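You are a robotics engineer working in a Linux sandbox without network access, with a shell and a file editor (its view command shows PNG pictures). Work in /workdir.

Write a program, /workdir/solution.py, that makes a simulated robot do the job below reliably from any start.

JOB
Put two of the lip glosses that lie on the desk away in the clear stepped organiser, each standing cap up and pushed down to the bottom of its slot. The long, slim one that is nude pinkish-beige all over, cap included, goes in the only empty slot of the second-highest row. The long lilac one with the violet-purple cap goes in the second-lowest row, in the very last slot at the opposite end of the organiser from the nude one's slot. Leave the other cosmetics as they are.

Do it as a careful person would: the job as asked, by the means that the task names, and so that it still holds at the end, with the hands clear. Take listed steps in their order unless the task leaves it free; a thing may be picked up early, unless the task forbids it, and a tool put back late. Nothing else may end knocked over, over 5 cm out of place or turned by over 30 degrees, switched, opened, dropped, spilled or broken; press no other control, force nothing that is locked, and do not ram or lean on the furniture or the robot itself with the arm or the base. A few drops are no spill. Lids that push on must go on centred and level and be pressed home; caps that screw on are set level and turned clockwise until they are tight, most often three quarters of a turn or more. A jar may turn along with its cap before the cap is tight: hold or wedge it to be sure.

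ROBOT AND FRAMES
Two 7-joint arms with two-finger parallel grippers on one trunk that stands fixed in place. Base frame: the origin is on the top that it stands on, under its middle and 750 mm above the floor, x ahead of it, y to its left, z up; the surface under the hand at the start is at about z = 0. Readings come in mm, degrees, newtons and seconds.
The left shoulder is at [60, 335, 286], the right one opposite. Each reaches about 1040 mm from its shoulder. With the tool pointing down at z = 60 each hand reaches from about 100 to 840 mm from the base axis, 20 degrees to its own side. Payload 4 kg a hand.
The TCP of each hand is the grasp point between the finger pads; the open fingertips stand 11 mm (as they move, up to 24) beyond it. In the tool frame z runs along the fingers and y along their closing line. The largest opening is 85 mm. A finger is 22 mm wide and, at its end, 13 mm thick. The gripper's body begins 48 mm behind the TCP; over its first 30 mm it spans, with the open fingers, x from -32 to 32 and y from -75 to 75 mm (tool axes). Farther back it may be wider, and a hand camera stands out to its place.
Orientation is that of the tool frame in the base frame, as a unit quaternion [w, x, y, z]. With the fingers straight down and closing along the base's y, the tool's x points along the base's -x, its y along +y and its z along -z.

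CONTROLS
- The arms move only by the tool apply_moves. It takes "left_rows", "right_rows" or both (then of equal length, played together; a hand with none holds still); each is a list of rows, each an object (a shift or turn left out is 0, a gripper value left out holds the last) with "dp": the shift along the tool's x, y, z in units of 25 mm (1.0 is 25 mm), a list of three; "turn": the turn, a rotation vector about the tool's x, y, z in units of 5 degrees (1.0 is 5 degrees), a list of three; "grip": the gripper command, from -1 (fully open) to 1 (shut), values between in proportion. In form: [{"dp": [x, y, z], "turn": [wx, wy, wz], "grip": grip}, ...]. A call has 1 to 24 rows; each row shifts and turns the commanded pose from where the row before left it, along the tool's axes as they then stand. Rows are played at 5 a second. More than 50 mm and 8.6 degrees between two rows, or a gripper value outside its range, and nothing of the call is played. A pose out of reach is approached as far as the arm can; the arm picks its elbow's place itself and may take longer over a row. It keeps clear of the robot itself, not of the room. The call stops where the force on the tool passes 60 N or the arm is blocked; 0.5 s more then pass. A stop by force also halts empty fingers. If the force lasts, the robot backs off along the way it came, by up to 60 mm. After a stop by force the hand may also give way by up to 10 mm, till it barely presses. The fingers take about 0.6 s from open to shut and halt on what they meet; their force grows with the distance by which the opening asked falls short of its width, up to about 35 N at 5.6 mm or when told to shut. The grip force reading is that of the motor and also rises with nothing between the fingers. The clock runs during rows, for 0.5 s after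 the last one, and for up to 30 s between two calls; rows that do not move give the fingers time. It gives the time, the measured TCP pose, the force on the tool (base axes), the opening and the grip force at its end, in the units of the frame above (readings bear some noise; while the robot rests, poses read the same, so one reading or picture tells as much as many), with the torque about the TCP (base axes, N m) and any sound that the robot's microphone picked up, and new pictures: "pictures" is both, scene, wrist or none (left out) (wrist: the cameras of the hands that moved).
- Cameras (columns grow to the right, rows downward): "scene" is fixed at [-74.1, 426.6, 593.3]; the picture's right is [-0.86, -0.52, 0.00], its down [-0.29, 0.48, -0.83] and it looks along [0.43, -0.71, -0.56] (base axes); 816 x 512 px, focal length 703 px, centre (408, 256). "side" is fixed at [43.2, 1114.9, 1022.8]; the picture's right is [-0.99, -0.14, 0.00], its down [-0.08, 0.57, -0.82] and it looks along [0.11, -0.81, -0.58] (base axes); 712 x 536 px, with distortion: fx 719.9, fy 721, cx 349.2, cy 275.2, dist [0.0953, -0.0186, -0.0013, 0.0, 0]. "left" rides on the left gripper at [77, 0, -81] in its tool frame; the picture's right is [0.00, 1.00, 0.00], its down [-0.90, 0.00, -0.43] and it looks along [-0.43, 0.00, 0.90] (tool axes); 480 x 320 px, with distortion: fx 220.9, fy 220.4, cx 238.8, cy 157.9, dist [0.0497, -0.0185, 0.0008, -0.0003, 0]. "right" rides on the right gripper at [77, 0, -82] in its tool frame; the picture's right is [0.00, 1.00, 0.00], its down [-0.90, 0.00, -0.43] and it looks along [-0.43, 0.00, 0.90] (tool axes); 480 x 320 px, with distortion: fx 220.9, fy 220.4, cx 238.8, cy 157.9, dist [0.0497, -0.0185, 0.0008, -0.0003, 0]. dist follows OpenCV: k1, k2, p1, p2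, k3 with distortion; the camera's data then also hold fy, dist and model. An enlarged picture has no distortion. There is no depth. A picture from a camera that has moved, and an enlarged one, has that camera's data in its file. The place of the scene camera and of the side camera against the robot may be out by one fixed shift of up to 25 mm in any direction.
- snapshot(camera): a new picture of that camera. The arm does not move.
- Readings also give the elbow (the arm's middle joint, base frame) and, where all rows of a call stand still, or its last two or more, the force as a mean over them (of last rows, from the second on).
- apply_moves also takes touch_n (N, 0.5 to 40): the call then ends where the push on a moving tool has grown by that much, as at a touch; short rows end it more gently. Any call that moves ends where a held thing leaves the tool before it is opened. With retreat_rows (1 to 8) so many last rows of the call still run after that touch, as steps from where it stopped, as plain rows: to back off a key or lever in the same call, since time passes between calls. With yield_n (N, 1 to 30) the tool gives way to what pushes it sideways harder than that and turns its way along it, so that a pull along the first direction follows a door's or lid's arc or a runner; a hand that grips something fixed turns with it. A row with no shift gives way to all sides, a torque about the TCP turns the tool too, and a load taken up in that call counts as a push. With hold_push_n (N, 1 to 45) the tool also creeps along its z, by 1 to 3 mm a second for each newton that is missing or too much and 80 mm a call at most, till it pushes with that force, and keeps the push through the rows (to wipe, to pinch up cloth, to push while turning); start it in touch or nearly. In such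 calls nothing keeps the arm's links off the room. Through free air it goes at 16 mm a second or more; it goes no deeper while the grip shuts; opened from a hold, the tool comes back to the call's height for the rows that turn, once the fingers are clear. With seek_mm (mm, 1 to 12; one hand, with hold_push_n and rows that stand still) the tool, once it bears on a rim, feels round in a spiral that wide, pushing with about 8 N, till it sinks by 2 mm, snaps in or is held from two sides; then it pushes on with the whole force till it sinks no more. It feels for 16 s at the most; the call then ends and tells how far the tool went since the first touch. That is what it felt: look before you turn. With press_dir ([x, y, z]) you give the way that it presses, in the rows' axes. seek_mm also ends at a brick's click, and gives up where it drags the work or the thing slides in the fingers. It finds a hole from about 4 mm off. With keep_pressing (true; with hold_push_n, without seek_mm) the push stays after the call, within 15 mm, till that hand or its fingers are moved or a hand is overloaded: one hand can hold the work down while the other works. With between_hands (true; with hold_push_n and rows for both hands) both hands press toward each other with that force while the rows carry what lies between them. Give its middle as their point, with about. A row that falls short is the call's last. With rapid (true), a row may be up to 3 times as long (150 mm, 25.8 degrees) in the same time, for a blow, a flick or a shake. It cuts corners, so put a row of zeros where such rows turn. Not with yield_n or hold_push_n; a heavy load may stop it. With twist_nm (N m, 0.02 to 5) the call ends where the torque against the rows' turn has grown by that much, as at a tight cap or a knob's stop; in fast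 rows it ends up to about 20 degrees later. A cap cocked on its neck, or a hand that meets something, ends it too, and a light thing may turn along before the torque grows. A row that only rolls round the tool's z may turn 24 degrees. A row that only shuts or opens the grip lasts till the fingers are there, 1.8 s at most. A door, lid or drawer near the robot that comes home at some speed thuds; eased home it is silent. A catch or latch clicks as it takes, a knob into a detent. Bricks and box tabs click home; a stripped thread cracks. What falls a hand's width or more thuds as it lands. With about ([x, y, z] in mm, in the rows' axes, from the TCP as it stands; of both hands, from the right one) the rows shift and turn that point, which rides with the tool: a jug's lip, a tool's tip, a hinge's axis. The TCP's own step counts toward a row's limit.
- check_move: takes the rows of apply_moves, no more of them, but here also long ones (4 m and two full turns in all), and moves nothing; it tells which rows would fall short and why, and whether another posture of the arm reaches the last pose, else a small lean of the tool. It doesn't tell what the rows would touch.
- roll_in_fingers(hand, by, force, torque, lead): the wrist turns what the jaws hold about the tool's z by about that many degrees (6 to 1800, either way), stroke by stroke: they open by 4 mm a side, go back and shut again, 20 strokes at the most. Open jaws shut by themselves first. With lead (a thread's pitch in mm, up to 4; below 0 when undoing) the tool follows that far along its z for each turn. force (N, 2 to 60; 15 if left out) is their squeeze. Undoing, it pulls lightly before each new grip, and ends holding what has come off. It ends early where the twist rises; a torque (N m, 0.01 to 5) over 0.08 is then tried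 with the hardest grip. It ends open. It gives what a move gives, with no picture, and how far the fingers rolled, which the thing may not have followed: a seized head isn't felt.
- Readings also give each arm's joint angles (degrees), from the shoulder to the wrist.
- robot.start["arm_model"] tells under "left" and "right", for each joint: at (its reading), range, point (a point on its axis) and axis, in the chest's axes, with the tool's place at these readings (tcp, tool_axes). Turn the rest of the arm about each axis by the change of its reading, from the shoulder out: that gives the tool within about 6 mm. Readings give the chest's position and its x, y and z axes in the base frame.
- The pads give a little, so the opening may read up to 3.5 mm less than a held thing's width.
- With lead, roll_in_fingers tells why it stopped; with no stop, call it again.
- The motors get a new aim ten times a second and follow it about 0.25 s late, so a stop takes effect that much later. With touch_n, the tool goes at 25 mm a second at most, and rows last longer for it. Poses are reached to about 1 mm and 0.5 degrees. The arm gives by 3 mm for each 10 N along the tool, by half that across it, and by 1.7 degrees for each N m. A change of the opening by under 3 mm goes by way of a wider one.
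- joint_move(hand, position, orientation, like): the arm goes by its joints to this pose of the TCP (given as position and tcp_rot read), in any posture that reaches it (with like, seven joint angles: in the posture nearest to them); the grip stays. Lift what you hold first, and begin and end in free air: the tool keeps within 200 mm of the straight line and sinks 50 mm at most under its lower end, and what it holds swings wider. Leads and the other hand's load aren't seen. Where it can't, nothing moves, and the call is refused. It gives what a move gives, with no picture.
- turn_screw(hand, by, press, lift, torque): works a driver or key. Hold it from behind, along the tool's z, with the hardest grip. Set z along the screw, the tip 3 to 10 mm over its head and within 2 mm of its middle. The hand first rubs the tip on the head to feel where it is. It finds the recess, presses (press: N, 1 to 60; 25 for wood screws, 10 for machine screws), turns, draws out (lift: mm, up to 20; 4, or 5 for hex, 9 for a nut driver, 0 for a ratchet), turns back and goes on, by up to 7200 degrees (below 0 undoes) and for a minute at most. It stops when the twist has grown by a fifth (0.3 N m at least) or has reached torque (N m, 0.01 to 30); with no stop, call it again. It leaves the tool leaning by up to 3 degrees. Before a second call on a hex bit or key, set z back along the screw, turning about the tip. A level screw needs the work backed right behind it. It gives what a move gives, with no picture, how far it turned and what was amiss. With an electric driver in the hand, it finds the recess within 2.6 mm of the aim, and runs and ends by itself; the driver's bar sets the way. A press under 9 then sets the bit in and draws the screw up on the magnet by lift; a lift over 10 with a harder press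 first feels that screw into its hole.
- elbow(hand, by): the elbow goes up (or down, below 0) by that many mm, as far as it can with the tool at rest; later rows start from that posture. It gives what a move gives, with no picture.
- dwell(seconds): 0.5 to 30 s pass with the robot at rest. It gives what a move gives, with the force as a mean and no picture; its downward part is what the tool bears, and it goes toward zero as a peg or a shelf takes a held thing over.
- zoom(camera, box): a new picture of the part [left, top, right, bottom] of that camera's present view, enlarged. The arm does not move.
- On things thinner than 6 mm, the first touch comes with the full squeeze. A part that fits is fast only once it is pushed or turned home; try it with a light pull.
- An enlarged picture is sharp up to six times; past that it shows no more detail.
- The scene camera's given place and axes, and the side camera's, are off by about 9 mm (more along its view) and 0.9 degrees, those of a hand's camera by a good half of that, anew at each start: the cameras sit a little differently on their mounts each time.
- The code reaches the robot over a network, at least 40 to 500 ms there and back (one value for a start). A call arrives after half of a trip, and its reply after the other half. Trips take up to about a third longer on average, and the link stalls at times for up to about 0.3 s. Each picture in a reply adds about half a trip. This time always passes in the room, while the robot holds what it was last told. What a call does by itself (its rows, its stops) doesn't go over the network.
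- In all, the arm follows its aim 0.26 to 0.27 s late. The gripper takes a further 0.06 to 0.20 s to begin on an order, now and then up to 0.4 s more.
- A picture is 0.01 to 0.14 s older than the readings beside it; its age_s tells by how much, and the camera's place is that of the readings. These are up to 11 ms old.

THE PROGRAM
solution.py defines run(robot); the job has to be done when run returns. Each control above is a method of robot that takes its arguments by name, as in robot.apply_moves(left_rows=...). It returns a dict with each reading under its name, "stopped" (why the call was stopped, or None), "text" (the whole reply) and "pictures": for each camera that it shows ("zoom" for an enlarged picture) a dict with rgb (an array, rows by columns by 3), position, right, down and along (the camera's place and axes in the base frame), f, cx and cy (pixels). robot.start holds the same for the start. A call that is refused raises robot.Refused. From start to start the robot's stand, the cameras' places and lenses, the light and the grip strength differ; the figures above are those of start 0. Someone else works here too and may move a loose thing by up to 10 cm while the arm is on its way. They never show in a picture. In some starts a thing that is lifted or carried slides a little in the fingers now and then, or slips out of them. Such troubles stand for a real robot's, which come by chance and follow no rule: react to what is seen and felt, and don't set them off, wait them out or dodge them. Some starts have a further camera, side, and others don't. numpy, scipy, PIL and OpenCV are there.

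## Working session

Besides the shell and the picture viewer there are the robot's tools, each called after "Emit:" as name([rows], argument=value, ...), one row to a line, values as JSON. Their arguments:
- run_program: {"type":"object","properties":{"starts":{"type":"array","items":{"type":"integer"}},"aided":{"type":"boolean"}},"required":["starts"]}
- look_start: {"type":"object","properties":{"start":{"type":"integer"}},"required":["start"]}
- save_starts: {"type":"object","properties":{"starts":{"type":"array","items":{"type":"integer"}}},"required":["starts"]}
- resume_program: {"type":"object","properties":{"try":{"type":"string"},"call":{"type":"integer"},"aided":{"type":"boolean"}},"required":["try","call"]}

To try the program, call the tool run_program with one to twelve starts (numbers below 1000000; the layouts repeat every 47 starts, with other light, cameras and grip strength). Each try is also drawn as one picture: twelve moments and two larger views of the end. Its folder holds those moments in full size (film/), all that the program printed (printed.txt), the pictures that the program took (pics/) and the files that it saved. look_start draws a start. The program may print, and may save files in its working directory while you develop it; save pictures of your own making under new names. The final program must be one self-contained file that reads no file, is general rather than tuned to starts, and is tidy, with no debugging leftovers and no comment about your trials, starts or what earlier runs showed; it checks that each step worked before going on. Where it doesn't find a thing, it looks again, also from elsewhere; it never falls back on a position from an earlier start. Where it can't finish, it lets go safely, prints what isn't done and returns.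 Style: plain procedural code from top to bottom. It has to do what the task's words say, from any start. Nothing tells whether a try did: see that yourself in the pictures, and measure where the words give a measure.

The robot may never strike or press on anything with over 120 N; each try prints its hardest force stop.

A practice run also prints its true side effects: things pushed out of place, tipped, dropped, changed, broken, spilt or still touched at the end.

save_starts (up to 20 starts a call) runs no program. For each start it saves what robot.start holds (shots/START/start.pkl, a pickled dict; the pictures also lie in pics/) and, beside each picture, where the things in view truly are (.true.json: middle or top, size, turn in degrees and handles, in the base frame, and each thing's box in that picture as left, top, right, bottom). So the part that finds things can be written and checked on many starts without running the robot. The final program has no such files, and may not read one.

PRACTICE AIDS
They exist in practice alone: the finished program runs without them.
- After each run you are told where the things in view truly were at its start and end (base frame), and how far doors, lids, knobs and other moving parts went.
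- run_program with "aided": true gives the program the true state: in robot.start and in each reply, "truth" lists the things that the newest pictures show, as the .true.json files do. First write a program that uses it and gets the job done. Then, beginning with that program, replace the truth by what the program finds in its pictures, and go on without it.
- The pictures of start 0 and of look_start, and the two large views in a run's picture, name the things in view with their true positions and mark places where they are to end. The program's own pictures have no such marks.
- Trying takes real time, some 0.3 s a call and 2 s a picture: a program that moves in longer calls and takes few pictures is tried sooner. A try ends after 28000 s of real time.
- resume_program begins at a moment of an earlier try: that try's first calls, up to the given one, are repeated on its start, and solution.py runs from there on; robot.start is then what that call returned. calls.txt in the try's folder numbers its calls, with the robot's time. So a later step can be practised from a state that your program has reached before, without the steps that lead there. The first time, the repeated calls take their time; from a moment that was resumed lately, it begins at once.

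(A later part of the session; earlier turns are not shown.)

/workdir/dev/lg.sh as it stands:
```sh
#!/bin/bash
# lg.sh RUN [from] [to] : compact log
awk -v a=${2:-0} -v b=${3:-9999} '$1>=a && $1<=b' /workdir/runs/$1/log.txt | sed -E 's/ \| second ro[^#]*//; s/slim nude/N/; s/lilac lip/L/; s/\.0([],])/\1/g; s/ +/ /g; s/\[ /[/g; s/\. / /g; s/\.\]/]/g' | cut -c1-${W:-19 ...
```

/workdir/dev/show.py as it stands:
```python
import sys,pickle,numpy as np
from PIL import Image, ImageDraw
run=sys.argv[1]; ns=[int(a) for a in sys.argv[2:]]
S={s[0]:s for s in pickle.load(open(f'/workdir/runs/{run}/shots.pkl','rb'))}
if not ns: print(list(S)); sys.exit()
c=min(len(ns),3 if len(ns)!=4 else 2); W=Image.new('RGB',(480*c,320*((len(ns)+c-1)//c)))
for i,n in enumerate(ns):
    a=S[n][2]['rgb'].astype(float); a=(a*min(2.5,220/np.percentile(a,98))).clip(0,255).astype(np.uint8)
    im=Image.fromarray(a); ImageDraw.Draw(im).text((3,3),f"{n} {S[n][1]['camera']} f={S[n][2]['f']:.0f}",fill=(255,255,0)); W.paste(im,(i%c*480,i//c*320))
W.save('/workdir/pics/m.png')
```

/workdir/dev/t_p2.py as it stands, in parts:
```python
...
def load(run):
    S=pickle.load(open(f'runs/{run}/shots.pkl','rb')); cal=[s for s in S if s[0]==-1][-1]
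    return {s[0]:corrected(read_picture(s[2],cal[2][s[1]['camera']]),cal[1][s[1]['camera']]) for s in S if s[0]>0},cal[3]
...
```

Emit:
run_program(starts=[16,17,18,19,20,21,22,23,33,38,43,46], aided=true)

```text
start 16: the program ran to its end; ended at 28 s after 9 calls; force stops 0; side effects: none; picture: runs/013_start16/film.png
truly, at the start (base frame, mm): slim nude lip gloss middle [364.0, 126.0, 7.0], turned -83.0 degrees; third row sixth slot top [402.0, -29.0, 16.0], turned -89.0 degrees; lilac lip gloss middle [266.0, 95.0, 8.0], turned -6.0 degrees; second row first slot top [375.0, 100.0, 8.0], turned -89.0 degrees; brick-red lip gloss wand middle [428.0, -30.0, 95.0], turned -90.0 degrees; pink rosette lip gloss wand middle [427.0, 26.0, 102.0], turned -90.0 degrees; grey-blue click pen button middle [598.0, 476.0, 168.0], slid to -0.0 (shut 0.0, open 5.0); dove-topped lip gloss wand middle [428.0, -4.0, 93.0], turned -90.0 degrees; white and lime pen button middle [614.0, 463.0, 166.0], slid to -0.0 (shut 0.0, open 5.0); green-capped pen cap middle [552.0, 442.0, 123.0], turned -59.0 degrees; lilac highlighter pen cap middle [570.0, 415.0, 123.0], turned -58.0 degrees; grey-capped pen cap middle [557.0, 426.0, 119.0], turned -59.0 degrees; pink pearl lip gloss wand middle [402.0, -5.0, 77.0], turned -90.0 degrees; mint pen cap middle [566.0, 471.0, 130.0], turned -59.0 degrees; gold pen cap middle [618.0, 446.0, 148.0], turned -59.0 degrees; dark teal lip gloss wand middle [427.0, 53.0, 103.0], turned -90.0 degrees
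truly, at the end (base frame, mm): slim nude lip gloss middle [364.0, 126.0, 7.0], turned -83.0 degrees; third row sixth slot top [402.0, -29.0, 16.0], turned -89.0 degrees; lilac lip gloss middle [266.0, 95.0, 8.0], turned -6.0 degrees; second row first slot top [375.0, 100.0, 8.0], turned -89.0 degrees; sweet tub lid middle [451.0, -430.0, 109.0], turned -128.0 degrees; green-capped pen cap middle [552.0, 442.0, 123.0], turned -59.0 degrees; grey-capped pen cap middle [557.0, 426.0, 119.0], turned -59.0 degrees; lilac highlighter pen cap middle [570.0, 415.0, 123.0], turned -58.0 degrees; mint pen cap middle [566.0, 471.0, 130.0], turned -59.0 degrees; grey-blue click pen button middle [598.0, 476.0, 168.0], slid to -0.0 (shut 0.0, open 5.0); red sweet tub middle [451.0, -430.0, 56.0], turned -128.0 degrees; cream jar lid middle [298.0, -423.0, 50.0], turned -115.0 degrees; white and lime pen button middle [614.0, 463.0, 166.0], slid to -0.0 (shut 0.0, open 5.0); short black pen cap middle [582.0, 475.0, 123.0], turned -58.0 degrees; gold pen cap middle [618.0, 446.0, 148.0], turned -59.0 degrees; black gel pen cap middle [615.0, 430.0, 138.0], turned -59.0 degrees
truly, parts that move: grey-blue click pen button slides from 0 (shut) to 5 (open) mm: -0 at the start, -0 to -0 on the way, -0 at the end; white and lime pen button slides from 0 (shut) to 5 (open) mm: -0 at the start, -0 to -0 on the way, -0 at the end
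Not done: neither gloss is put away; the left hand fell short of its aim.

start 17: the program ran to its end; ended at 518 s after 269 calls; force stops 0; side effects: none; picture: runs/013_start17/film.png
truly, at the start (base frame, mm): slim nude lip gloss middle [364.0, 76.0, 7.0], turned -83.0 degrees; third row sixth slot top [402.0, -79.0, 16.0], turned -89.0 degrees; lilac lip gloss middle [266.0, 45.0, 8.0], turned -6.0 degrees; second row first slot top [375.0, 50.0, 8.0], turned -89.0 degrees; brick-red lip gloss wand middle [428.0, -80.0, 95.0], turned -90.0 degrees; pale pink basket left handle middle [569.0, -240.0, 79.0], turned to -0.0 degrees (shut 0.0, open 104.0); grey-blue glasses sleeve middle [593.0, -295.0, 122.0], turned -90.0 degrees; small wire sunglasses middle [528.0, -281.0, 65.0], turned -90.0 degrees; dove-topped lip gloss wand middle [428.0, -54.0, 93.0], turned -90.0 degrees; pink rosette lip gloss wand middle [427.0, -24.0, 102.0], turned -90.0 degrees; black sunglasses middle [548.0, -331.0, 94.0], turned -98.0 degrees; brick-red lip gloss middle [428.0, -80.0, 71.0], turned -90.0 degrees; pink pearl lip gloss wand middle [402.0, -55.0, 77.0], turned -90.0 degrees; blue tissue pack middle [556.0, -252.0, 35.0], turned -89.0 degrees; dark teal lip gloss wand middle [427.0, 3.0, 103.0], turned -90.0 degrees; small black hard case middle [587.0, -285.0, 50.0], turned -90.0 degrees
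truly, at the end (base frame, mm): slim nude lip gloss middle [402.0, -79.0, 58.0], turned -179.0 degrees; third row sixth slot top [402.0, -80.0, 16.0], turned -89.0 degrees; lilac lip gloss middle [375.0, 50.0, 44.0], turned -179.0 degrees; second row first slot top [375.0, 49.0, 8.0], turned -89.0 degrees; sweet tub lid middle [451.0, -480.0, 109.0], turned -128.0 degrees; green-capped pen cap middle [552.0, 392.0, 123.0], turned -59.0 degrees; mint pen cap middle [566.0, 421.0, 130.0], turned -59.0 degrees; grey-capped pen cap middle [557.0, 376.0, 119.0], turned -59.0 degrees; grey-blue click pen button middle [598.0, 426.0, 168.0], slid to -0.0 (shut 0.0, open 5.0); lilac highlighter pen cap middle [570.0, 365.0, 123.0], turned -58.0 degrees; short black pen cap middle [581.0, 425.0, 123.0], turned -58.0 degrees; white and lime pen button middle [614.0, 413.0, 166.0], slid to -0.0 (shut 0.0, open 5.0); black sunglasses middle [548.0, -331.0, 94.0], turned -98.0 degrees; red sweet tub middle [451.0, -480.0, 56.0], turned -128.0 degrees; cream jar lid middle [298.0, -473.0, 50.0], turned -115.0 degrees; gold pen cap middle [618.0, 396.0, 148.0], turned -59.0 degrees
truly, parts that move: pale pink basket left handle turns from 0 (shut) to 104 (open) degrees: -0 at the start, -0 to -0 on the way, -0 at the end; white and lime pen button slides from 0 (shut) to 5 (open) mm: -0 at the start, -0 to -0 on the way, -0 at the end; grey-blue click pen button slides from 0 (shut) to 5 (open) mm: -0 at the start, -0 to -0 on the way, -0 at the end; powder compact lid turns from 0 (shut) to 100 (open) degrees: 0.1 at the start, 0.1 to 0.1 on the way, 0.1 at the end
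Setback with the nude gloss: it slipped out of the fingers
The nude gloss stands in its slot.
Setback with the lilac gloss: it slipped out of the fingers
Setback with the lilac gloss: it is not to be seen in the fingers
The lilac gloss stands in its slot.

start 18: the program ran to its end; ended at 348 s after 176 calls; force stops 0; side effects: none; picture: runs/013_start18/film.png
truly, at the start (base frame, mm): slim nude lip gloss middle [364.0, 26.0, 7.0], turned -83.0 degrees; third row sixth slot top [402.0, -129.0, 16.0], turned -89.0 degrees; lilac lip gloss middle [266.0, -5.0, 8.0], turned -6.0 degrees; second row first slot top [375.0, 0.0, 8.0], turned -89.0 degrees; grey-blue glasses sleeve middle [593.0, -345.0, 122.0], turned -90.0 degrees; brick-red lip gloss wand middle [428.0, -130.0, 95.0], turned -90.0 degrees; beige square lip gloss wand middle [427.0, 0.0, 103.0], turned -90.0 degrees; black sunglasses middle [548.0, -381.0, 94.0], turned -98.0 degrees; lilac highlighter pen cap middle [570.0, 315.0, 123.0], turned -58.0 degrees; pale pink basket left handle middle [569.0, -290.0, 79.0], turned to -0.0 degrees (shut 0.0, open 104.0); grey-capped pen cap middle [557.0, 326.0, 119.0], turned -59.0 degrees; green-capped pen cap middle [552.0, 342.0, 123.0], turned -59.0 degrees; small wire sunglasses middle [528.0, -331.0, 65.0], turned -90.0 degrees; plum lip gloss wand middle [427.0, -22.0, 103.0], turned -90.0 degrees; square dusty pink lip gloss wand middle [401.0, -1.0, 79.0], turned -90.0 degrees; dove-topped lip gloss wand middle [428.0, -104.0, 93.0], turned -90.0 degrees
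truly, at the end (base frame, mm): slim nude lip gloss middle [401.0, -128.0, 58.0], turned -180.0 degrees; third row sixth slot top [402.0, -129.0, 16.0], turned -89.0 degrees; lilac lip gloss middle [374.0, 0.0, 44.0], turned 159.0 degrees; second row first slot top [375.0, 0.0, 8.0], turned -89.0 degrees; sweet tub lid middle [451.0, -530.0, 109.0], turned -128.0 degrees; mint pen cap middle [566.0, 371.0, 130.0], turned -59.0 degrees; green-capped pen cap middle [552.0, 342.0, 123.0], turned -59.0 degrees; grey-capped pen cap middle [557.0, 326.0, 119.0], turned -59.0 degrees; black sunglasses middle [548.0, -381.0, 94.0], turned -98.0 degrees; short black pen cap middle [581.0, 375.0, 123.0], turned -58.0 degrees; lilac highlighter pen cap middle [570.0, 315.0, 123.0], turned -58.0 degrees; grey-blue glasses sleeve middle [593.0, -345.0, 122.0], turned -90.0 degrees; gold pen cap middle [618.0, 346.0, 148.0], turned -59.0 degrees; small wire sunglasses middle [528.0, -331.0, 65.0], turned -90.0 degrees; black gel pen cap middle [615.0, 330.0, 138.0], turned -59.0 degrees; pale pink basket right handle middle [569.0, -401.0, 79.0], turned to -0.0 degrees (shut 0.0, open 104.0)
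truly, parts that move: pale pink basket left handle turns from 0 (shut) to 104 (open) degrees: -0 at the start, -0 to -0 on the way, -0 at the end; powder compact lid turns from 0 (shut) to 100 (open) degrees: 0.1 at the start, 0.1 to 0.1 on the way, 0.1 at the end; pale pink basket right handle turns from 0 (shut) to 104 (open) degrees: -0 at the start, -0 to -0 on the way, -0 at the end
The nude gloss stands in its slot.
The lilac gloss stands in its slot.

start 19: the program ran to its end; ended at 30 s after 9 calls; force stops 0; side effects: none; picture: runs/013_start19/film.png
truly, at the start (base frame, mm): slim nude lip gloss middle [364.0, 126.0, 7.0], turned -83.0 degrees; third row sixth slot top [402.0, -29.0, 16.0], turned -89.0 degrees; lilac lip gloss middle [266.0, 95.0, 8.0], turned -6.0 degrees; second row first slot top [375.0, 100.0, 8.0], turned -89.0 degrees; white and lime pen button middle [614.0, 463.0, 166.0], slid to -0.0 (shut 0.0, open 5.0); grey-blue click pen button middle [598.0, 476.0, 168.0], slid to -0.0 (shut 0.0, open 5.0); gold pen cap middle [618.0, 446.0, 148.0], turned -59.0 degrees; black gel pen cap middle [615.0, 430.0, 138.0], turned -59.0 degrees; lilac highlighter pen cap middle [570.0, 415.0, 123.0], turned -58.0 degrees; grey-capped pen cap middle [557.0, 426.0, 119.0], turned -59.0 degrees; green-capped pen cap middle [552.0, 442.0, 123.0], turned -59.0 degrees; mint pen cap middle [566.0, 471.0, 130.0], turned -59.0 degrees; short black pen cap middle [582.0, 475.0, 123.0], turned -58.0 degrees; brick-red lip gloss wand middle [428.0, -30.0, 95.0], turned -90.0 degrees; pink spotted pen middle [601.0, 418.0, 92.0], turned -59.0 degrees; pink rosette lip gloss wand middle [427.0, 26.0, 102.0], turned -90.0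 degrees
truly, at the end (base frame, mm): slim nude lip gloss middle [364.0, 126.0, 7.0], turned -83.0 degrees; third row sixth slot top [402.0, -29.0, 16.0], turned -89.0 degrees; lilac lip gloss middle [266.0, 95.0, 8.0], turned -6.0 degrees; second row first slot top [375.0, 100.0, 8.0], turned -89.0 degrees; sweet tub lid middle [451.0, -430.0, 109.0], turned -128.0 degrees; green-capped pen cap middle [552.0, 442.0, 123.0], turned -59.0 degrees; grey-capped pen cap middle [557.0, 426.0, 119.0], turned -59.0 degrees; lilac highlighter pen cap middle [570.0, 415.0, 123.0], turned -58.0 degrees; mint pen cap middle [566.0, 471.0, 130.0], turned -59.0 degrees; grey-blue click pen button middle [598.0, 476.0, 168.0], slid to -0.0 (shut 0.0, open 5.0); red sweet tub middle [451.0, -430.0, 56.0], turned -128.0 degrees; cream jar lid middle [298.0, -423.0, 50.0], turned -115.0 degrees; white and lime pen button middle [614.0, 463.0, 166.0], slid to -0.0 (shut 0.0, open 5.0); short black pen cap middle [582.0, 475.0, 123.0], turned -58.0 degrees; gold pen cap middle [618.0, 446.0, 148.0], turned -59.0 degrees; black gel pen cap middle [615.0, 430.0, 138.0], turned -59.0 degrees
truly, parts that move: white and lime pen button slides from 0 (shut) to 5 (open) mm: -0 at the start, -0 to -0 on the way, -0 at the end; grey-blue click pen button slides from 0 (shut) to 5 (open) mm: -0 at the start, -0 to -0 on the way, -0 at the end; powder compact lid turns from 0 (shut) to 100 (open) degrees: 0.1 at the start, 0.1 to 0.1 on the way, 0.1 at the end
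Not done: neither gloss is put away; the left hand fell short of its aim.

start 20: the program ran to its end; ended at 25 s after 10 calls; force stops 0; side effects: none; picture: runs/013_start20/film.png
truly, at the start (base frame, mm): slim nude lip gloss middle [364.0, 76.0, 7.0], turned -83.0 degrees; third row sixth slot top [402.0, -79.0, 16.0], turned -89.0 degrees; lilac lip gloss middle [266.0, 45.0, 8.0], turned -6.0 degrees; second row first slot top [375.0, 50.0, 8.0], turned -89.0 degrees; lilac highlighter pen cap middle [570.0, 365.0, 123.0], turned -58.0 degrees; grey-capped pen cap middle [557.0, 376.0, 119.0], turned -59.0 degrees; black gel pen cap middle [615.0, 380.0, 138.0], turned -59.0 degrees; green-capped pen cap middle [552.0, 392.0, 123.0], turned -59.0 degrees; gold pen cap middle [618.0, 396.0, 148.0], turned -59.0 degrees; white and lime pen button middle [614.0, 413.0, 166.0], slid to -0.0 (shut 0.0, open 5.0); grey-blue click pen button middle [598.0, 426.0, 168.0], slid to -0.0 (shut 0.0, open 5.0); pink spotted pen middle [601.0, 368.0, 92.0], turned -59.0 degrees; mint pen cap middle [566.0, 421.0, 130.0], turned -59.0 degrees; white ballpoint pen middle [586.0, 364.0, 74.0], turned -58.0 degrees; short black pen cap middle [581.0, 425.0, 123.0], turned -58.0 degrees; lilac highlighter pen middle [572.0, 368.0, 66.0], turned -58.0 degrees
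truly, at the end (base frame, mm): slim nude lip gloss middle [364.0, 76.0, 7.0], turned -83.0 degrees; third row sixth slot top [402.0, -79.0, 16.0], turned -89.0 degrees; lilac lip gloss middle [266.0, 45.0, 8.0], turned -6.0 degrees; second row first slot top [375.0, 50.0, 8.0], turned -89.0 degrees; sweet tub lid middle [451.0, -480.0, 109.0], turned -128.0 degrees; green-capped pen cap middle [552.0, 392.0, 123.0], turned -59.0 degrees; mint pen cap middle [566.0, 421.0, 130.0], turned -59.0 degrees; grey-capped pen cap middle [557.0, 376.0, 119.0], turned -59.0 degrees; grey-blue click pen button middle [598.0, 426.0, 168.0], slid to -0.0 (shut 0.0, open 5.0); lilac highlighter pen cap middle [570.0, 365.0, 123.0], turned -58.0 degrees; short black pen cap middle [581.0, 425.0, 123.0], turned -58.0 degrees; white and lime pen button middle [614.0, 413.0, 166.0], slid to -0.0 (shut 0.0, open 5.0); black sunglasses middle [548.0, -331.0, 94.0], turned -98.0 degrees; red sweet tub middle [451.0, -480.0, 56.0], turned -128.0 degrees; gold pen cap middle [618.0, 396.0, 148.0], turned -59.0 degrees; cream jar lid middle [298.0, -473.0, 50.0], turned -115.0 degrees
truly, parts that move: white and lime pen button slides from 0 (shut) to 5 (open) mm: -0 at the start, -0 to -0 on the way, -0 at the end; grey-blue click pen button slides from 0 (shut) to 5 (open) mm: -0 at the start, -0 to -0 on the way, -0 at the end; powder compact lid turns from 0 (shut) to 100 (open) degrees: 0.1 at the start, 0.1 to 0.1 on the way, 0.1 at the end; grey-blue basket left handle turns from 0 (shut) to 104 (open) degrees: -0 at the start, -0 to -0 on the way, -0 at the end
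Not done: neither gloss is put away; the organiser and its empty slot were not found.

start 21: the program ran to its end; ended at 1034 s after 624 calls; force stops 0; side effects: none; picture: runs/013_start21/film.png
truly, at the start (base frame, mm): slim nude lip gloss middle [364.0, 26.0, 7.0], turned -83.0 degrees; third row sixth slot top [402.0, -129.0, 16.0], turned -89.0 degrees; lilac lip gloss middle [266.0, -5.0, 8.0], turned -6.0 degrees; second row first slot top [375.0, 0.0, 8.0], turned -89.0 degrees; brick-red lip gloss wand middle [428.0, -130.0, 95.0], turned -90.0 degrees; grey-blue glasses sleeve middle [593.0, -345.0, 122.0], turned -90.0 degrees; pale pink basket left handle middle [569.0, -290.0, 79.0], turned to -0.0 degrees (shut 0.0, open 104.0); dove-topped lip gloss wand middle [428.0, -104.0, 93.0], turned -90.0 degrees; pink rosette lip gloss wand middle [427.0, -74.0, 102.0], turned -90.0 degrees; small wire sunglasses middle [528.0, -331.0, 65.0], turned -90.0 degrees; black sunglasses middle [548.0, -381.0, 94.0], turned -98.0 degrees; pink pearl lip gloss wand middle [402.0, -105.0, 77.0], turned -90.0 degrees; brick-red lip gloss middle [428.0, -130.0, 71.0], turned -90.0 degrees; beige square lip gloss wand middle [427.0, 0.0, 103.0], turned -90.0 degrees; dark teal lip gloss wand middle [427.0, -47.0, 103.0], turned -90.0 degrees; black-capped terracotta lip gloss wand middle [402.0, -81.0, 78.0], turned -90.0 degrees
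truly, at the end (base frame, mm): slim nude lip gloss middle [403.0, -129.0, 58.0], turned -178.0 degrees; third row sixth slot top [402.0, -129.0, 16.0], turned -89.0 degrees; lilac lip gloss middle [340.0, 225.0, 59.0], turned -92.0 degrees; second row first slot top [375.0, 0.0, 8.0], turned -89.0 degrees; sweet tub lid middle [451.0, -530.0, 109.0], turned -128.0 degrees; mint pen cap middle [566.0, 371.0, 130.0], turned -59.0 degrees; green-capped pen cap middle [552.0, 342.0, 123.0], turned -59.0 degrees; grey-blue click pen button middle [598.0, 376.0, 168.0], slid to -0.0 (shut 0.0, open 5.0); grey-capped pen cap middle [557.0, 326.0, 119.0], turned -59.0 degrees; black sunglasses middle [548.0, -381.0, 94.0], turned -98.0 degrees; short black pen cap middle [581.0, 375.0, 123.0], turned -58.0 degrees; lilac highlighter pen cap middle [570.0, 315.0, 123.0], turned -58.0 degrees; white and lime pen button middle [614.0, 363.0, 166.0], slid to -0.0 (shut 0.0, open 5.0); grey-blue glasses sleeve middle [593.0, -345.0, 122.0], turned -90.0 degrees; small wire sunglasses middle [528.0, -331.0, 65.0], turned -90.0 degrees; gold pen cap middle [618.0, 346.0, 148.0], turned -59.0 degrees
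truly, parts that move: pale pink basket left handle turns from 0 (shut) to 104 (open) degrees: -0 at the start, -0 to -0 on the way, -0 at the end; powder compact lid turns from 0 (shut) to 100 (open) degrees: 0.1 at the start, 0.1 to 0.1 on the way, 0.1 at the end; pale pink basket right handle turns from 0 (shut) to 104 (open) degrees: -0 at the start, -0 to -0 on the way, -0 at the end; grey-blue basket left handle turns from 0 (shut) to 104 (open) degrees: -0 at the start, -0 to -0 on the way, -0 at the end; grey-blue click pen button slides from 0 (shut) to 5 (open) mm: -0 at the start, -0 to -0 on the way, -0 at the end; white and lime pen button slides from 0 (shut) to 5 (open) mm: -0 at the start, -0 to -0 on the way, -0 at the end; clear green box lid turns from 0 (shut) to 115 (open) degrees: -0 at the start, -0 to -0 on the way, -0 at the end; lamp button slides from 0 (shut) to 2 (open) mm: -0 at the start, -0 to -0 on the way, -0 at the end
The nude gloss stands in its slot.
Setback with the lilac gloss: it is not to be seen in the fingers
Setback with the lilac gloss: it was not found
Setback with the lilac gloss: it was not found
Setback with the lilac gloss: it was not found
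Setback with the lilac gloss: it was not found
Setback with the lilac gloss: it was not found
Setback with the lilac gloss: it was not found
Setback with the lilac gloss: it was not found
Setback with the lilac gloss: it was not found
Setback with the lilac gloss: it was not found
Not done: the lilac gloss is not in its slot.

start 22: the program ran to its end; ended at 420 s after 221 calls; force stops 0; side effects: none; picture: runs/013_start22/film.png
truly, at the start (base frame, mm): slim nude lip gloss middle [364.0, 126.0, 7.0], turned -83.0 degrees; third row sixth slot top [402.0, -29.0, 16.0], turned -89.0 degrees; lilac lip gloss middle [266.0, 95.0, 8.0], turned -6.0 degrees; second row first slot top [375.0, 100.0, 8.0], turned -89.0 degrees; brick-red lip gloss wand middle [428.0, -30.0, 95.0], turned -90.0 degrees; pink rosette lip gloss wand middle [427.0, 26.0, 102.0], turned -90.0 degrees; dove-topped lip gloss wand middle [428.0, -4.0, 93.0], turned -90.0 degrees; pink pearl lip gloss wand middle [402.0, -5.0, 77.0], turned -90.0 degrees; dark teal lip gloss wand middle [427.0, 53.0, 103.0], turned -90.0 degrees; black-capped terracotta lip gloss wand middle [402.0, 19.0, 78.0], turned -90.0 degrees; lilac highlighter pen cap middle [570.0, 415.0, 123.0], turned -58.0 degrees; brick-red lip gloss middle [428.0, -30.0, 71.0], turned -90.0 degrees; grey-capped pen cap middle [557.0, 426.0, 119.0], turned -59.0 degrees; plum lip gloss wand middle [427.0, 78.0, 103.0], turned -90.0 degrees; green-capped pen cap middle [552.0, 442.0, 123.0], turned -59.0 degrees; black-capped rosewood lip gloss wand middle [401.0, 45.0, 78.0], turned -90.0 degrees
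truly, at the end (base frame, mm): slim nude lip gloss middle [403.0, -31.0, 58.0], turned -178.0 degrees; third row sixth slot top [402.0, -29.0, 16.0], turned -89.0 degrees; lilac lip gloss middle [374.0, 100.0, 44.0], turned 158.0 degrees; second row first slot top [375.0, 100.0, 8.0], turned -89.0 degrees; sweet tub lid middle [451.0, -430.0, 109.0], turned -128.0 degrees; green-capped pen cap middle [552.0, 442.0, 123.0], turned -59.0 degrees; grey-capped pen cap middle [557.0, 426.0, 119.0], turned -59.0 degrees; lilac highlighter pen cap middle [570.0, 415.0, 123.0], turned -58.0 degrees; mint pen cap middle [566.0, 471.0, 130.0], turned -59.0 degrees; grey-blue click pen button middle [598.0, 476.0, 168.0], slid to -0.0 (shut 0.0, open 5.0); red sweet tub middle [451.0, -430.0, 56.0], turned -128.0 degrees; cream jar lid middle [298.0, -423.0, 50.0], turned -115.0 degrees; white and lime pen button middle [614.0, 463.0, 166.0], slid to -0.0 (shut 0.0, open 5.0); short black pen cap middle [582.0, 475.0, 123.0], turned -58.0 degrees; powder compact lid middle [400.0, -366.0, 25.0], turned to 0.1 degrees (shut 0.0, open 100.0); gold pen cap middle [618.0, 446.0, 148.0], turned -59.0 degrees
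truly, parts that move: white and lime pen button slides from 0 (shut) to 5 (open) mm: -0 at the start, -0 to -0 on the way, -0 at the end; grey-blue click pen button slides from 0 (shut) to 5 (open) mm: -0 at the start, -0 to -0 on the way, -0 at the end; powder compact lid turns from 0 (shut) to 100 (open) degrees: 0.1 at the start, 0.1 to 0.1 on the way, 0.1 at the end
Setback with the nude gloss: it slipped out of the fingers
The nude gloss stands in its slot.
Setback with the lilac gloss: it slipped out of the fingers
Setback with the lilac gloss: it slipped out of the fingers
The lilac gloss stands in its slot.

start 23: the program ran to its end; ended at 670 s after 354 calls; force stops 0; side effects: none; picture: runs/013_start23/film.png
truly, at the start (base frame, mm): slim nude lip gloss middle [364.0, 76.0, 7.0], turned -83.0 degrees; third row sixth slot top [402.0, -79.0, 16.0], turned -89.0 degrees; lilac lip gloss middle [266.0, 45.0, 8.0], turned -6.0 degrees; second row first slot top [375.0, 50.0, 8.0], turned -89.0 degrees; lilac highlighter pen cap middle [570.0, 365.0, 123.0], turned -58.0 degrees; grey-capped pen cap middle [557.0, 376.0, 119.0], turned -59.0 degrees; green-capped pen cap middle [552.0, 392.0, 123.0], turned -59.0 degrees; black gel pen cap middle [615.0, 380.0, 138.0], turned -59.0 degrees; mint pen cap middle [566.0, 421.0, 130.0], turned -59.0 degrees; gold pen cap middle [618.0, 396.0, 148.0], turned -59.0 degrees; grey-blue click pen button middle [598.0, 426.0, 168.0], slid to -0.0 (shut 0.0, open 5.0); brick-red lip gloss wand middle [428.0, -80.0, 95.0], turned -90.0 degrees; pink spotted pen middle [601.0, 368.0, 92.0], turned -59.0 degrees; white ballpoint pen middle [586.0, 364.0, 74.0], turned -58.0 degrees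; short black pen cap middle [581.0, 425.0, 123.0], turned -58.0 degrees; lilac highlighter pen middle [572.0, 368.0, 66.0], turned -58.0 degrees
truly, at the end (base frame, mm): slim nude lip gloss middle [402.0, -79.0, 58.0], turned -178.0 degrees; third row sixth slot top [402.0, -79.0, 16.0], turned -89.0 degrees; lilac lip gloss middle [242.0, 275.0, 8.0], turned 145.0 degrees; second row first slot top [375.0, 50.0, 8.0], turned -89.0 degrees; sweet tub lid middle [451.0, -480.0, 109.0], turned -128.0 degrees; green-capped pen cap middle [552.0, 392.0, 123.0], turned -59.0 degrees; mint pen cap middle [566.0, 421.0, 130.0], turned -59.0 degrees; grey-capped pen cap middle [557.0, 376.0, 119.0], turned -59.0 degrees; grey-blue click pen button middle [598.0, 426.0, 168.0], slid to -0.0 (shut 0.0, open 5.0); lilac highlighter pen cap middle [570.0, 365.0, 123.0], turned -58.0 degrees; short black pen cap middle [581.0, 425.0, 123.0], turned -58.0 degrees; black sunglasses middle [548.0, -331.0, 94.0], turned -98.0 degrees; red sweet tub middle [451.0, -480.0, 56.0], turned -128.0 degrees; gold pen cap middle [618.0, 396.0, 148.0], turned -59.0 degrees; cream jar lid middle [298.0, -473.0, 50.0], turned -115.0 degrees; powder compact lid middle [400.0, -416.0, 25.0], turned to 0.1 degrees (shut 0.0, open 100.0)
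truly, parts that move: grey-blue click pen button slides from 0 (shut) to 5 (open) mm: -0 at the start, -0 to -0 on the way, -0 at the end; powder compact lid turns from 0 (shut) to 100 (open) degrees: 0.1 at the start, 0.1 to 0.1 on the way, 0.1 at the end; grey-blue basket left handle turns from 0 (shut) to 104 (open) degrees: -0 at the start, -0 to -0 on the way, -0 at the end; pale pink basket right handle turns from 0 (shut) to 104 (open) degrees: -0 at the start, -0 to -0 on the way, -0 at the end; powder compact catch slides from 0 (shut) to 2 (open) mm: -0 at the start, -0 to -0 on the way, -0 at the end
Setback with the nude gloss: it slipped out of the fingers
Setback with the nude gloss: it slipped out of the fingers
The nude gloss stands in its slot.
Setback with the lilac gloss: it slipped out of the fingers
Setback with the lilac gloss: there is no open desk to lay it on
Setback with the lilac gloss: there is no open desk to lay it on
Setback with the lilac gloss: there is no open desk to lay it on
Setback with the lilac gloss: there is no open desk to lay it on
Setback with the lilac gloss: there is no open desk to lay it on
Setback with the lilac gloss: there is no open desk to lay it on
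Setback with the lilac gloss: there is no open desk to lay it on
Setback with the lilac gloss: there is no open desk to lay it on
Setback with the lilac gloss: there is no open desk to lay it on
Not done: the lilac gloss is not in its slot.

start 33: the program ran to its end; ended at 355 s after 178 calls; force stops 0; side effects: none; picture: runs/013_start33/film.png
truly, at the start (base frame, mm): slim nude lip gloss middle [364.0, 126.0, 7.0], turned -83.0 degrees; third row sixth slot top [402.0, -29.0, 16.0], turned -89.0 degrees; lilac lip gloss middle [266.0, 95.0, 8.0], turned -6.0 degrees; second row first slot top [375.0, 100.0, 8.0], turned -89.0 degrees; brick-red lip gloss wand middle [428.0, -30.0, 95.0], turned -90.0 degrees; dove-topped lip gloss wand middle [428.0, -4.0, 93.0], turned -90.0 degrees; pink rosette lip gloss wand middle [427.0, 26.0, 102.0], turned -90.0 degrees; pink pearl lip gloss wand middle [402.0, -5.0, 77.0], turned -90.0 degrees; brick-red lip gloss middle [428.0, -30.0, 71.0], turned -90.0 degrees; black-capped terracotta lip gloss wand middle [402.0, 19.0, 78.0], turned -90.0 degrees; dark teal lip gloss wand middle [427.0, 53.0, 103.0], turned -90.0 degrees; dove-topped lip gloss middle [428.0, -3.0, 65.0], turned -90.0 degrees; black-capped rosewood lip gloss wand middle [401.0, 45.0, 78.0], turned -90.0 degrees; pale pink basket left handle middle [569.0, -190.0, 79.0], turned to -0.0 degrees (shut 0.0, open 104.0); pink rosette lip gloss middle [429.0, 26.0, 75.0], turned -90.0 degrees; plum lip gloss wand middle [427.0, 78.0, 103.0], turned -90.0 degrees
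truly, at the end (base frame, mm): slim nude lip gloss middle [402.0, -29.0, 58.0], turned -180.0 degrees; third row sixth slot top [402.0, -29.0, 16.0], turned -89.0 degrees; lilac lip gloss middle [373.0, 100.0, 44.0], turned 158.0 degrees; second row first slot top [375.0, 100.0, 8.0], turned -89.0 degrees; sweet tub lid middle [451.0, -430.0, 109.0], turned -128.0 degrees; green-capped pen cap middle [552.0, 442.0, 123.0], turned -59.0 degrees; grey-capped pen cap middle [557.0, 426.0, 119.0], turned -59.0 degrees; lilac highlighter pen cap middle [570.0, 415.0, 123.0], turned -58.0 degrees; mint pen cap middle [566.0, 471.0, 130.0], turned -59.0 degrees; grey-blue click pen button middle [598.0, 476.0, 168.0], slid to -0.0 (shut 0.0, open 5.0); red sweet tub middle [451.0, -430.0, 56.0], turned -128.0 degrees; cream jar lid middle [298.0, -423.0, 50.0], turned -115.0 degrees; short black pen cap middle [582.0, 475.0, 123.0], turned -58.0 degrees; gold pen cap middle [618.0, 446.0, 148.0], turned -59.0 degrees; black gel pen cap middle [615.0, 430.0, 138.0], turned -59.0 degrees; powder compact lid middle [400.0, -366.0, 25.0], turned to 0.1 degrees (shut 0.0, open 100.0)
truly, parts that move: pale pink basket left handle turns from 0 (shut) to 104 (open) degrees: -0 at the start, -0 to -0 on the way, -0 at the end; grey-blue click pen button slides from 0 (shut) to 5 (open) mm: -0 at the start, -0 to -0 on the way, -0 at the end; powder compact lid turns from 0 (shut) to 100 (open) degrees: 0.1 at the start, 0.1 to 0.1 on the way, 0.1 at the end
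The nude gloss stands in its slot.
The lilac gloss stands in its slot.

start 38: the program ran to its end; ended at 24 s after 10 calls; force stops 0; side effects: none; picture: runs/013_start38/film.png
truly, at the start (base frame, mm): slim nude lip gloss middle [364.0, 76.0, 7.0], turned -83.0 degrees; third row sixth slot top [402.0, -79.0, 16.0], turned -89.0 degrees; lilac lip gloss middle [266.0, 45.0, 8.0], turned -6.0 degrees; second row first slot top [375.0, 50.0, 8.0], turned -89.0 degrees; beige square lip gloss wand middle [427.0, 50.0, 103.0], turned -90.0 degrees; plum lip gloss wand middle [427.0, 28.0, 103.0], turned -90.0 degrees; square dusty pink lip gloss wand middle [401.0, 49.0, 79.0], turned -90.0 degrees; dark teal lip gloss wand middle [427.0, 3.0, 103.0], turned -90.0 degrees; brick-red lip gloss wand middle [428.0, -80.0, 95.0], turned -90.0 degrees; square mauve-pink lip gloss wand middle [401.0, 23.0, 78.0], turned -90.0 degrees; beige square lip gloss middle [427.0, 50.0, 74.0], turned -90.0 degrees; pink rosette lip gloss wand middle [427.0, -24.0, 102.0], turned -90.0 degrees; plum lip gloss middle [427.0, 28.0, 75.0], turned -90.0 degrees; black-capped rosewood lip gloss wand middle [401.0, -5.0, 78.0], turned -90.0 degrees; dove-topped lip gloss wand middle [428.0, -54.0, 93.0], turned -90.0 degrees; square dusty pink lip gloss middle [401.0, 49.0, 54.0], turned -90.0 degrees
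truly, at the end (base frame, mm): slim nude lip gloss middle [364.0, 76.0, 7.0], turned -83.0 degrees; third row sixth slot top [402.0, -79.0, 16.0], turned -89.0 degrees; lilac lip gloss middle [266.0, 45.0, 8.0], turned -6.0 degrees; second row first slot top [375.0, 50.0, 8.0], turned -89.0 degrees; sweet tub lid middle [451.0, -480.0, 109.0], turned -128.0 degrees; green-capped pen cap middle [552.0, 392.0, 123.0], turned -59.0 degrees; mint pen cap middle [566.0, 421.0, 130.0], turned -59.0 degrees; grey-capped pen cap middle [557.0, 376.0, 119.0], turned -59.0 degrees; grey-blue click pen button middle [598.0, 426.0, 168.0], slid to -0.0 (shut 0.0, open 5.0); lilac highlighter pen cap middle [570.0, 365.0, 123.0], turned -58.0 degrees; short black pen cap middle [581.0, 425.0, 123.0], turned -58.0 degrees; white and lime pen button middle [614.0, 413.0, 166.0], slid to -0.0 (shut 0.0, open 5.0); black sunglasses middle [548.0, -331.0, 94.0], turned -98.0 degrees; gold pen cap middle [618.0, 396.0, 148.0], turned -59.0 degrees; red sweet tub middle [451.0, -480.0, 56.0], turned -128.0 degrees; cream jar lid middle [298.0, -473.0, 50.0], turned -115.0 degrees
truly, parts that move: powder compact lid turns from 0 (shut) to 100 (open) degrees: 0.1 at the start, 0.1 to 0.1 on the way, 0.1 at the end; grey-blue basket left handle turns from 0 (shut) to 104 (open) degrees: -0 at the start, -0 to -0 on the way, -0 at the end; grey-blue click pen button slides from 0 (shut) to 5 (open) mm: -0 at the start, -0 to -0 on the way, -0 at the end; white and lime pen button slides from 0 (shut) to 5 (open) mm: -0 at the start, -0 to -0 on the way, -0 at the end
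Not done: neither gloss is put away; the organiser and its empty slot were not found.

start 43: the program ran to its end; ended at 620 s after 284 calls; force stops 0; side effects: none; picture: runs/013_start43/film.png
truly, at the start (base frame, mm): slim nude lip gloss middle [364.0, 76.0, 7.0], turned -83.0 degrees; third row sixth slot top [402.0, -79.0, 16.0], turned -89.0 degrees; lilac lip gloss middle [266.0, 45.0, 8.0], turned -6.0 degrees; second row first slot top [375.0, 50.0, 8.0], turned -89.0 degrees; brick-red lip gloss wand middle [428.0, -80.0, 95.0], turned -90.0 degrees; pink rosette lip gloss wand middle [427.0, -24.0, 102.0], turned -90.0 degrees; dove-topped lip gloss wand middle [428.0, -54.0, 93.0], turned -90.0 degrees; pink pearl lip gloss wand middle [402.0, -55.0, 77.0], turned -90.0 degrees; dark teal lip gloss wand middle [427.0, 3.0, 103.0], turned -90.0 degrees; black-capped terracotta lip gloss wand middle [402.0, -31.0, 78.0], turned -90.0 degrees; lilac highlighter pen cap middle [570.0, 365.0, 123.0], turned -58.0 degrees; brick-red lip gloss middle [428.0, -80.0, 71.0], turned -90.0 degrees; grey-capped pen cap middle [557.0, 376.0, 119.0], turned -59.0 degrees; plum lip gloss wand middle [427.0, 28.0, 103.0], turned -90.0 degrees; green-capped pen cap middle [552.0, 392.0, 123.0], turned -59.0 degrees; black-capped rosewood lip gloss wand middle [401.0, -5.0, 78.0], turned -90.0 degrees
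truly, at the end (base frame, mm): slim nude lip gloss middle [401.0, -79.0, 58.0], turned -178.0 degrees; third row sixth slot top [402.0, -79.0, 16.0], turned -89.0 degrees; lilac lip gloss middle [375.0, 50.0, 44.0], turned -19.0 degrees; second row first slot top [375.0, 50.0, 8.0], turned -89.0 degrees; sweet tub lid middle [451.0, -480.0, 109.0], turned -128.0 degrees; green-capped pen cap middle [552.0, 392.0, 123.0], turned -59.0 degrees; mint pen cap middle [566.0, 421.0, 130.0], turned -59.0 degrees; grey-capped pen cap middle [557.0, 376.0, 119.0], turned -59.0 degrees; grey-blue click pen button middle [598.0, 426.0, 168.0], slid to -0.0 (shut 0.0, open 5.0); lilac highlighter pen cap middle [570.0, 365.0, 123.0], turned -58.0 degrees; short black pen cap middle [581.0, 425.0, 123.0], turned -58.0 degrees; black sunglasses middle [548.0, -331.0, 94.0], turned -98.0 degrees; red sweet tub middle [451.0, -480.0, 56.0], turned -128.0 degrees; gold pen cap middle [618.0, 396.0, 148.0], turned -59.0 degrees; cream jar lid middle [298.0, -473.0, 50.0], turned -115.0 degrees; powder compact lid middle [400.0, -416.0, 25.0], turned to 0.1 degrees (shut 0.0, open 100.0)
truly, parts that move: grey-blue click pen button slides from 0 (shut) to 5 (open) mm: -0 at the start, -0 to -0 on the way, -0 at the end; powder compact lid turns from 0 (shut) to 100 (open) degrees: 0.1 at the start, 0.1 to 0.1 on the way, 0.1 at the end
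The nude gloss stands in its slot.
Setback with the lilac gloss: it slipped out of the fingers
Setback with the lilac gloss: it slipped out of the fingers
Setback with the lilac gloss: it is not to be seen in the fingers
Setback with the lilac gloss: it slipped out of the fingers
The lilac gloss stands in its slot.

start 46: the program ran to its end; ended at 356 s after 174 calls; force stops 0; side effects: none; picture: runs/013_start46/film.png
truly, at the start (base frame, mm): slim nude lip gloss middle [364.0, 76.0, 7.0], turned -83.0 degrees; third row sixth slot top [402.0, -79.0, 16.0], turned -89.0 degrees; lilac lip gloss middle [266.0, 45.0, 8.0], turned -6.0 degrees; second row first slot top [375.0, 50.0, 8.0], turned -89.0 degrees; grey-blue glasses sleeve middle [594.0, -295.0, 122.0], turned -90.0 degrees; pale pink basket left handle middle [569.0, -240.0, 79.0], turned to -0.0 degrees (shut 0.0, open 104.0); small wire sunglasses middle [528.0, -281.0, 65.0], turned -90.0 degrees; brick-red lip gloss wand middle [428.0, -80.0, 95.0], turned -90.0 degrees; black sunglasses middle [548.0, -331.0, 94.0], turned -98.0 degrees; blue tissue pack middle [556.0, -252.0, 35.0], turned -89.0 degrees; dove-topped lip gloss wand middle [428.0, -54.0, 93.0], turned -90.0 degrees; lens wipe box middle [544.0, -275.0, 32.0], turned -90.0 degrees; small black hard case middle [588.0, -285.0, 50.0], turned -90.0 degrees; brick-red lip gloss middle [428.0, -80.0, 71.0], turned -90.0 degrees; pale pink basket right handle middle [569.0, -351.0, 79.0], turned to -0.0 degrees (shut 0.0, open 104.0); pink rosette lip gloss wand middle [427.0, -24.0, 102.0], turned -90.0 degrees
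truly, at the end (base frame, mm): slim nude lip gloss middle [401.0, -80.0, 58.0], turned -178.0 degrees; third row sixth slot top [402.0, -79.0, 16.0], turned -89.0 degrees; lilac lip gloss middle [373.0, 50.0, 44.0], turned 157.0 degrees; second row first slot top [375.0, 50.0, 8.0], turned -89.0 degrees; sweet tub lid middle [451.0, -479.0, 109.0], turned -128.0 degrees; green-capped pen cap middle [552.0, 392.0, 123.0], turned -59.0 degrees; mint pen cap middle [566.0, 421.0, 130.0], turned -59.0 degrees; grey-capped pen cap middle [556.0, 376.0, 119.0], turned -59.0 degrees; grey-blue click pen button middle [598.0, 427.0, 168.0], slid to -0.0 (shut 0.0, open 5.0); lilac highlighter pen cap middle [570.0, 365.0, 123.0], turned -58.0 degrees; short black pen cap middle [581.0, 425.0, 123.0], turned -58.0 degrees; black sunglasses middle [548.0, -331.0, 94.0], turned -98.0 degrees; gold pen cap middle [618.0, 396.0, 148.0], turned -59.0 degrees; red sweet tub middle [451.0, -479.0, 56.0], turned -128.0 degrees; cream jar lid middle [298.0, -473.0, 50.0], turned -115.0 degrees; black gel pen cap middle [615.0, 380.0, 138.0], turned -59.0 degrees
truly, parts that move: pale pink basket left handle turns from 0 (shut) to 104 (open) degrees: -0 at the start, -0 to -0 on the way, -0 at the end; pale pink basket right handle turns from 0 (shut) to 104 (open) degrees: -0 at the start, -0 to -0 on the way, -0 at the end; grey-blue click pen button slides from 0 (shut) to 5 (open) mm: -0 at the start, -0 to -0 on the way, -0 at the end; powder compact lid turns from 0 (shut) to 100 (open) degrees: 0.1 at the start, 0.1 to 0.1 on the way, 0.1 at the end
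The nude gloss stands in its slot.
The lilac gloss stands in its slot.
```

```bash
cd /workdir; W=120 dev/lg.sh 013_start16 0 12 | cut -c1-110; for s in 16 19 20 38 18; do python3 dev/show.py 013_start$s | cut -c1-60; done; python3 - <<'EOF'
import pickle,numpy as np
from PIL import Image
W=Image.new('RGB',(1440,640))
for i,s in enumerate((16,19,20,38,18,33)):
    S=[x for x in pickle.load(open(f'/workdir/runs/013_start{s}/shots.pkl','rb')) if x[0]>0]
    W.paste(Image.fromarray(S[0][2]['rgb']),(i%3*480,i//3*320))
W.save('/workdir/pics/m.png')
EOF
```

```text
 1 2.6  r 9 [389.7 -400.4 300.7] w 85.2 F [0.6 -0.7 -0.2] q [-25 6 -13 102 1 72 161] # N [364, 126, 7] y-83.0 
 2 5.3  l 11 [365.1 59.6 302.3] w 85.2 F [0.1 0.3 -0.8] q [79 44 88 82 -43 108 -175] # N [364, 126, 7] y-83.0 
 4 9.3  l 4 [344 33.8 215.8] w 85.2 F [-0.1 -0.3 0.4] q [94 52 96 101 -51 91 -172] # N [364, 126, 7] y-83.0 t9
 6 10.8  l 15 [344.5 28.8 217.4] w 85.2 F [-0.2 -0.1 0.3] q [89 75 123 103 -67 117 -175] # N [364, 126, 7] y-8
 6 10.8 ! calibrate SETBACK the left hand fell short of its aim
 6 10.8 ! find_slots SETBACK the left hand fell short of its aim
 7 13.6  l 11 [390.4 399.8 300.7] w 85.2 F [0.8 -0.8 0.7] q [50 42 112 104 -38 94 -145] # N [364, 126, 7] y-83
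 8 14.5  l 2 [390.5 399.3 300.5] w 85.2 F [0 -0.1 -0.5] q [51 42 112 104 -39 94 -145] # N [364, 126, 7] y-83.0
 9 27.8 JOINT_MOVE [-66 50 -111 101 46 98 104]
[3, 5]
[3, 5]
[3, 5, 7, 9]
[3, 5, 7, 9]
[3, 5, 7, 9, 11, -1, 14, 16, 18, 20, 23, 25, 27, 29, 35, 48,
```

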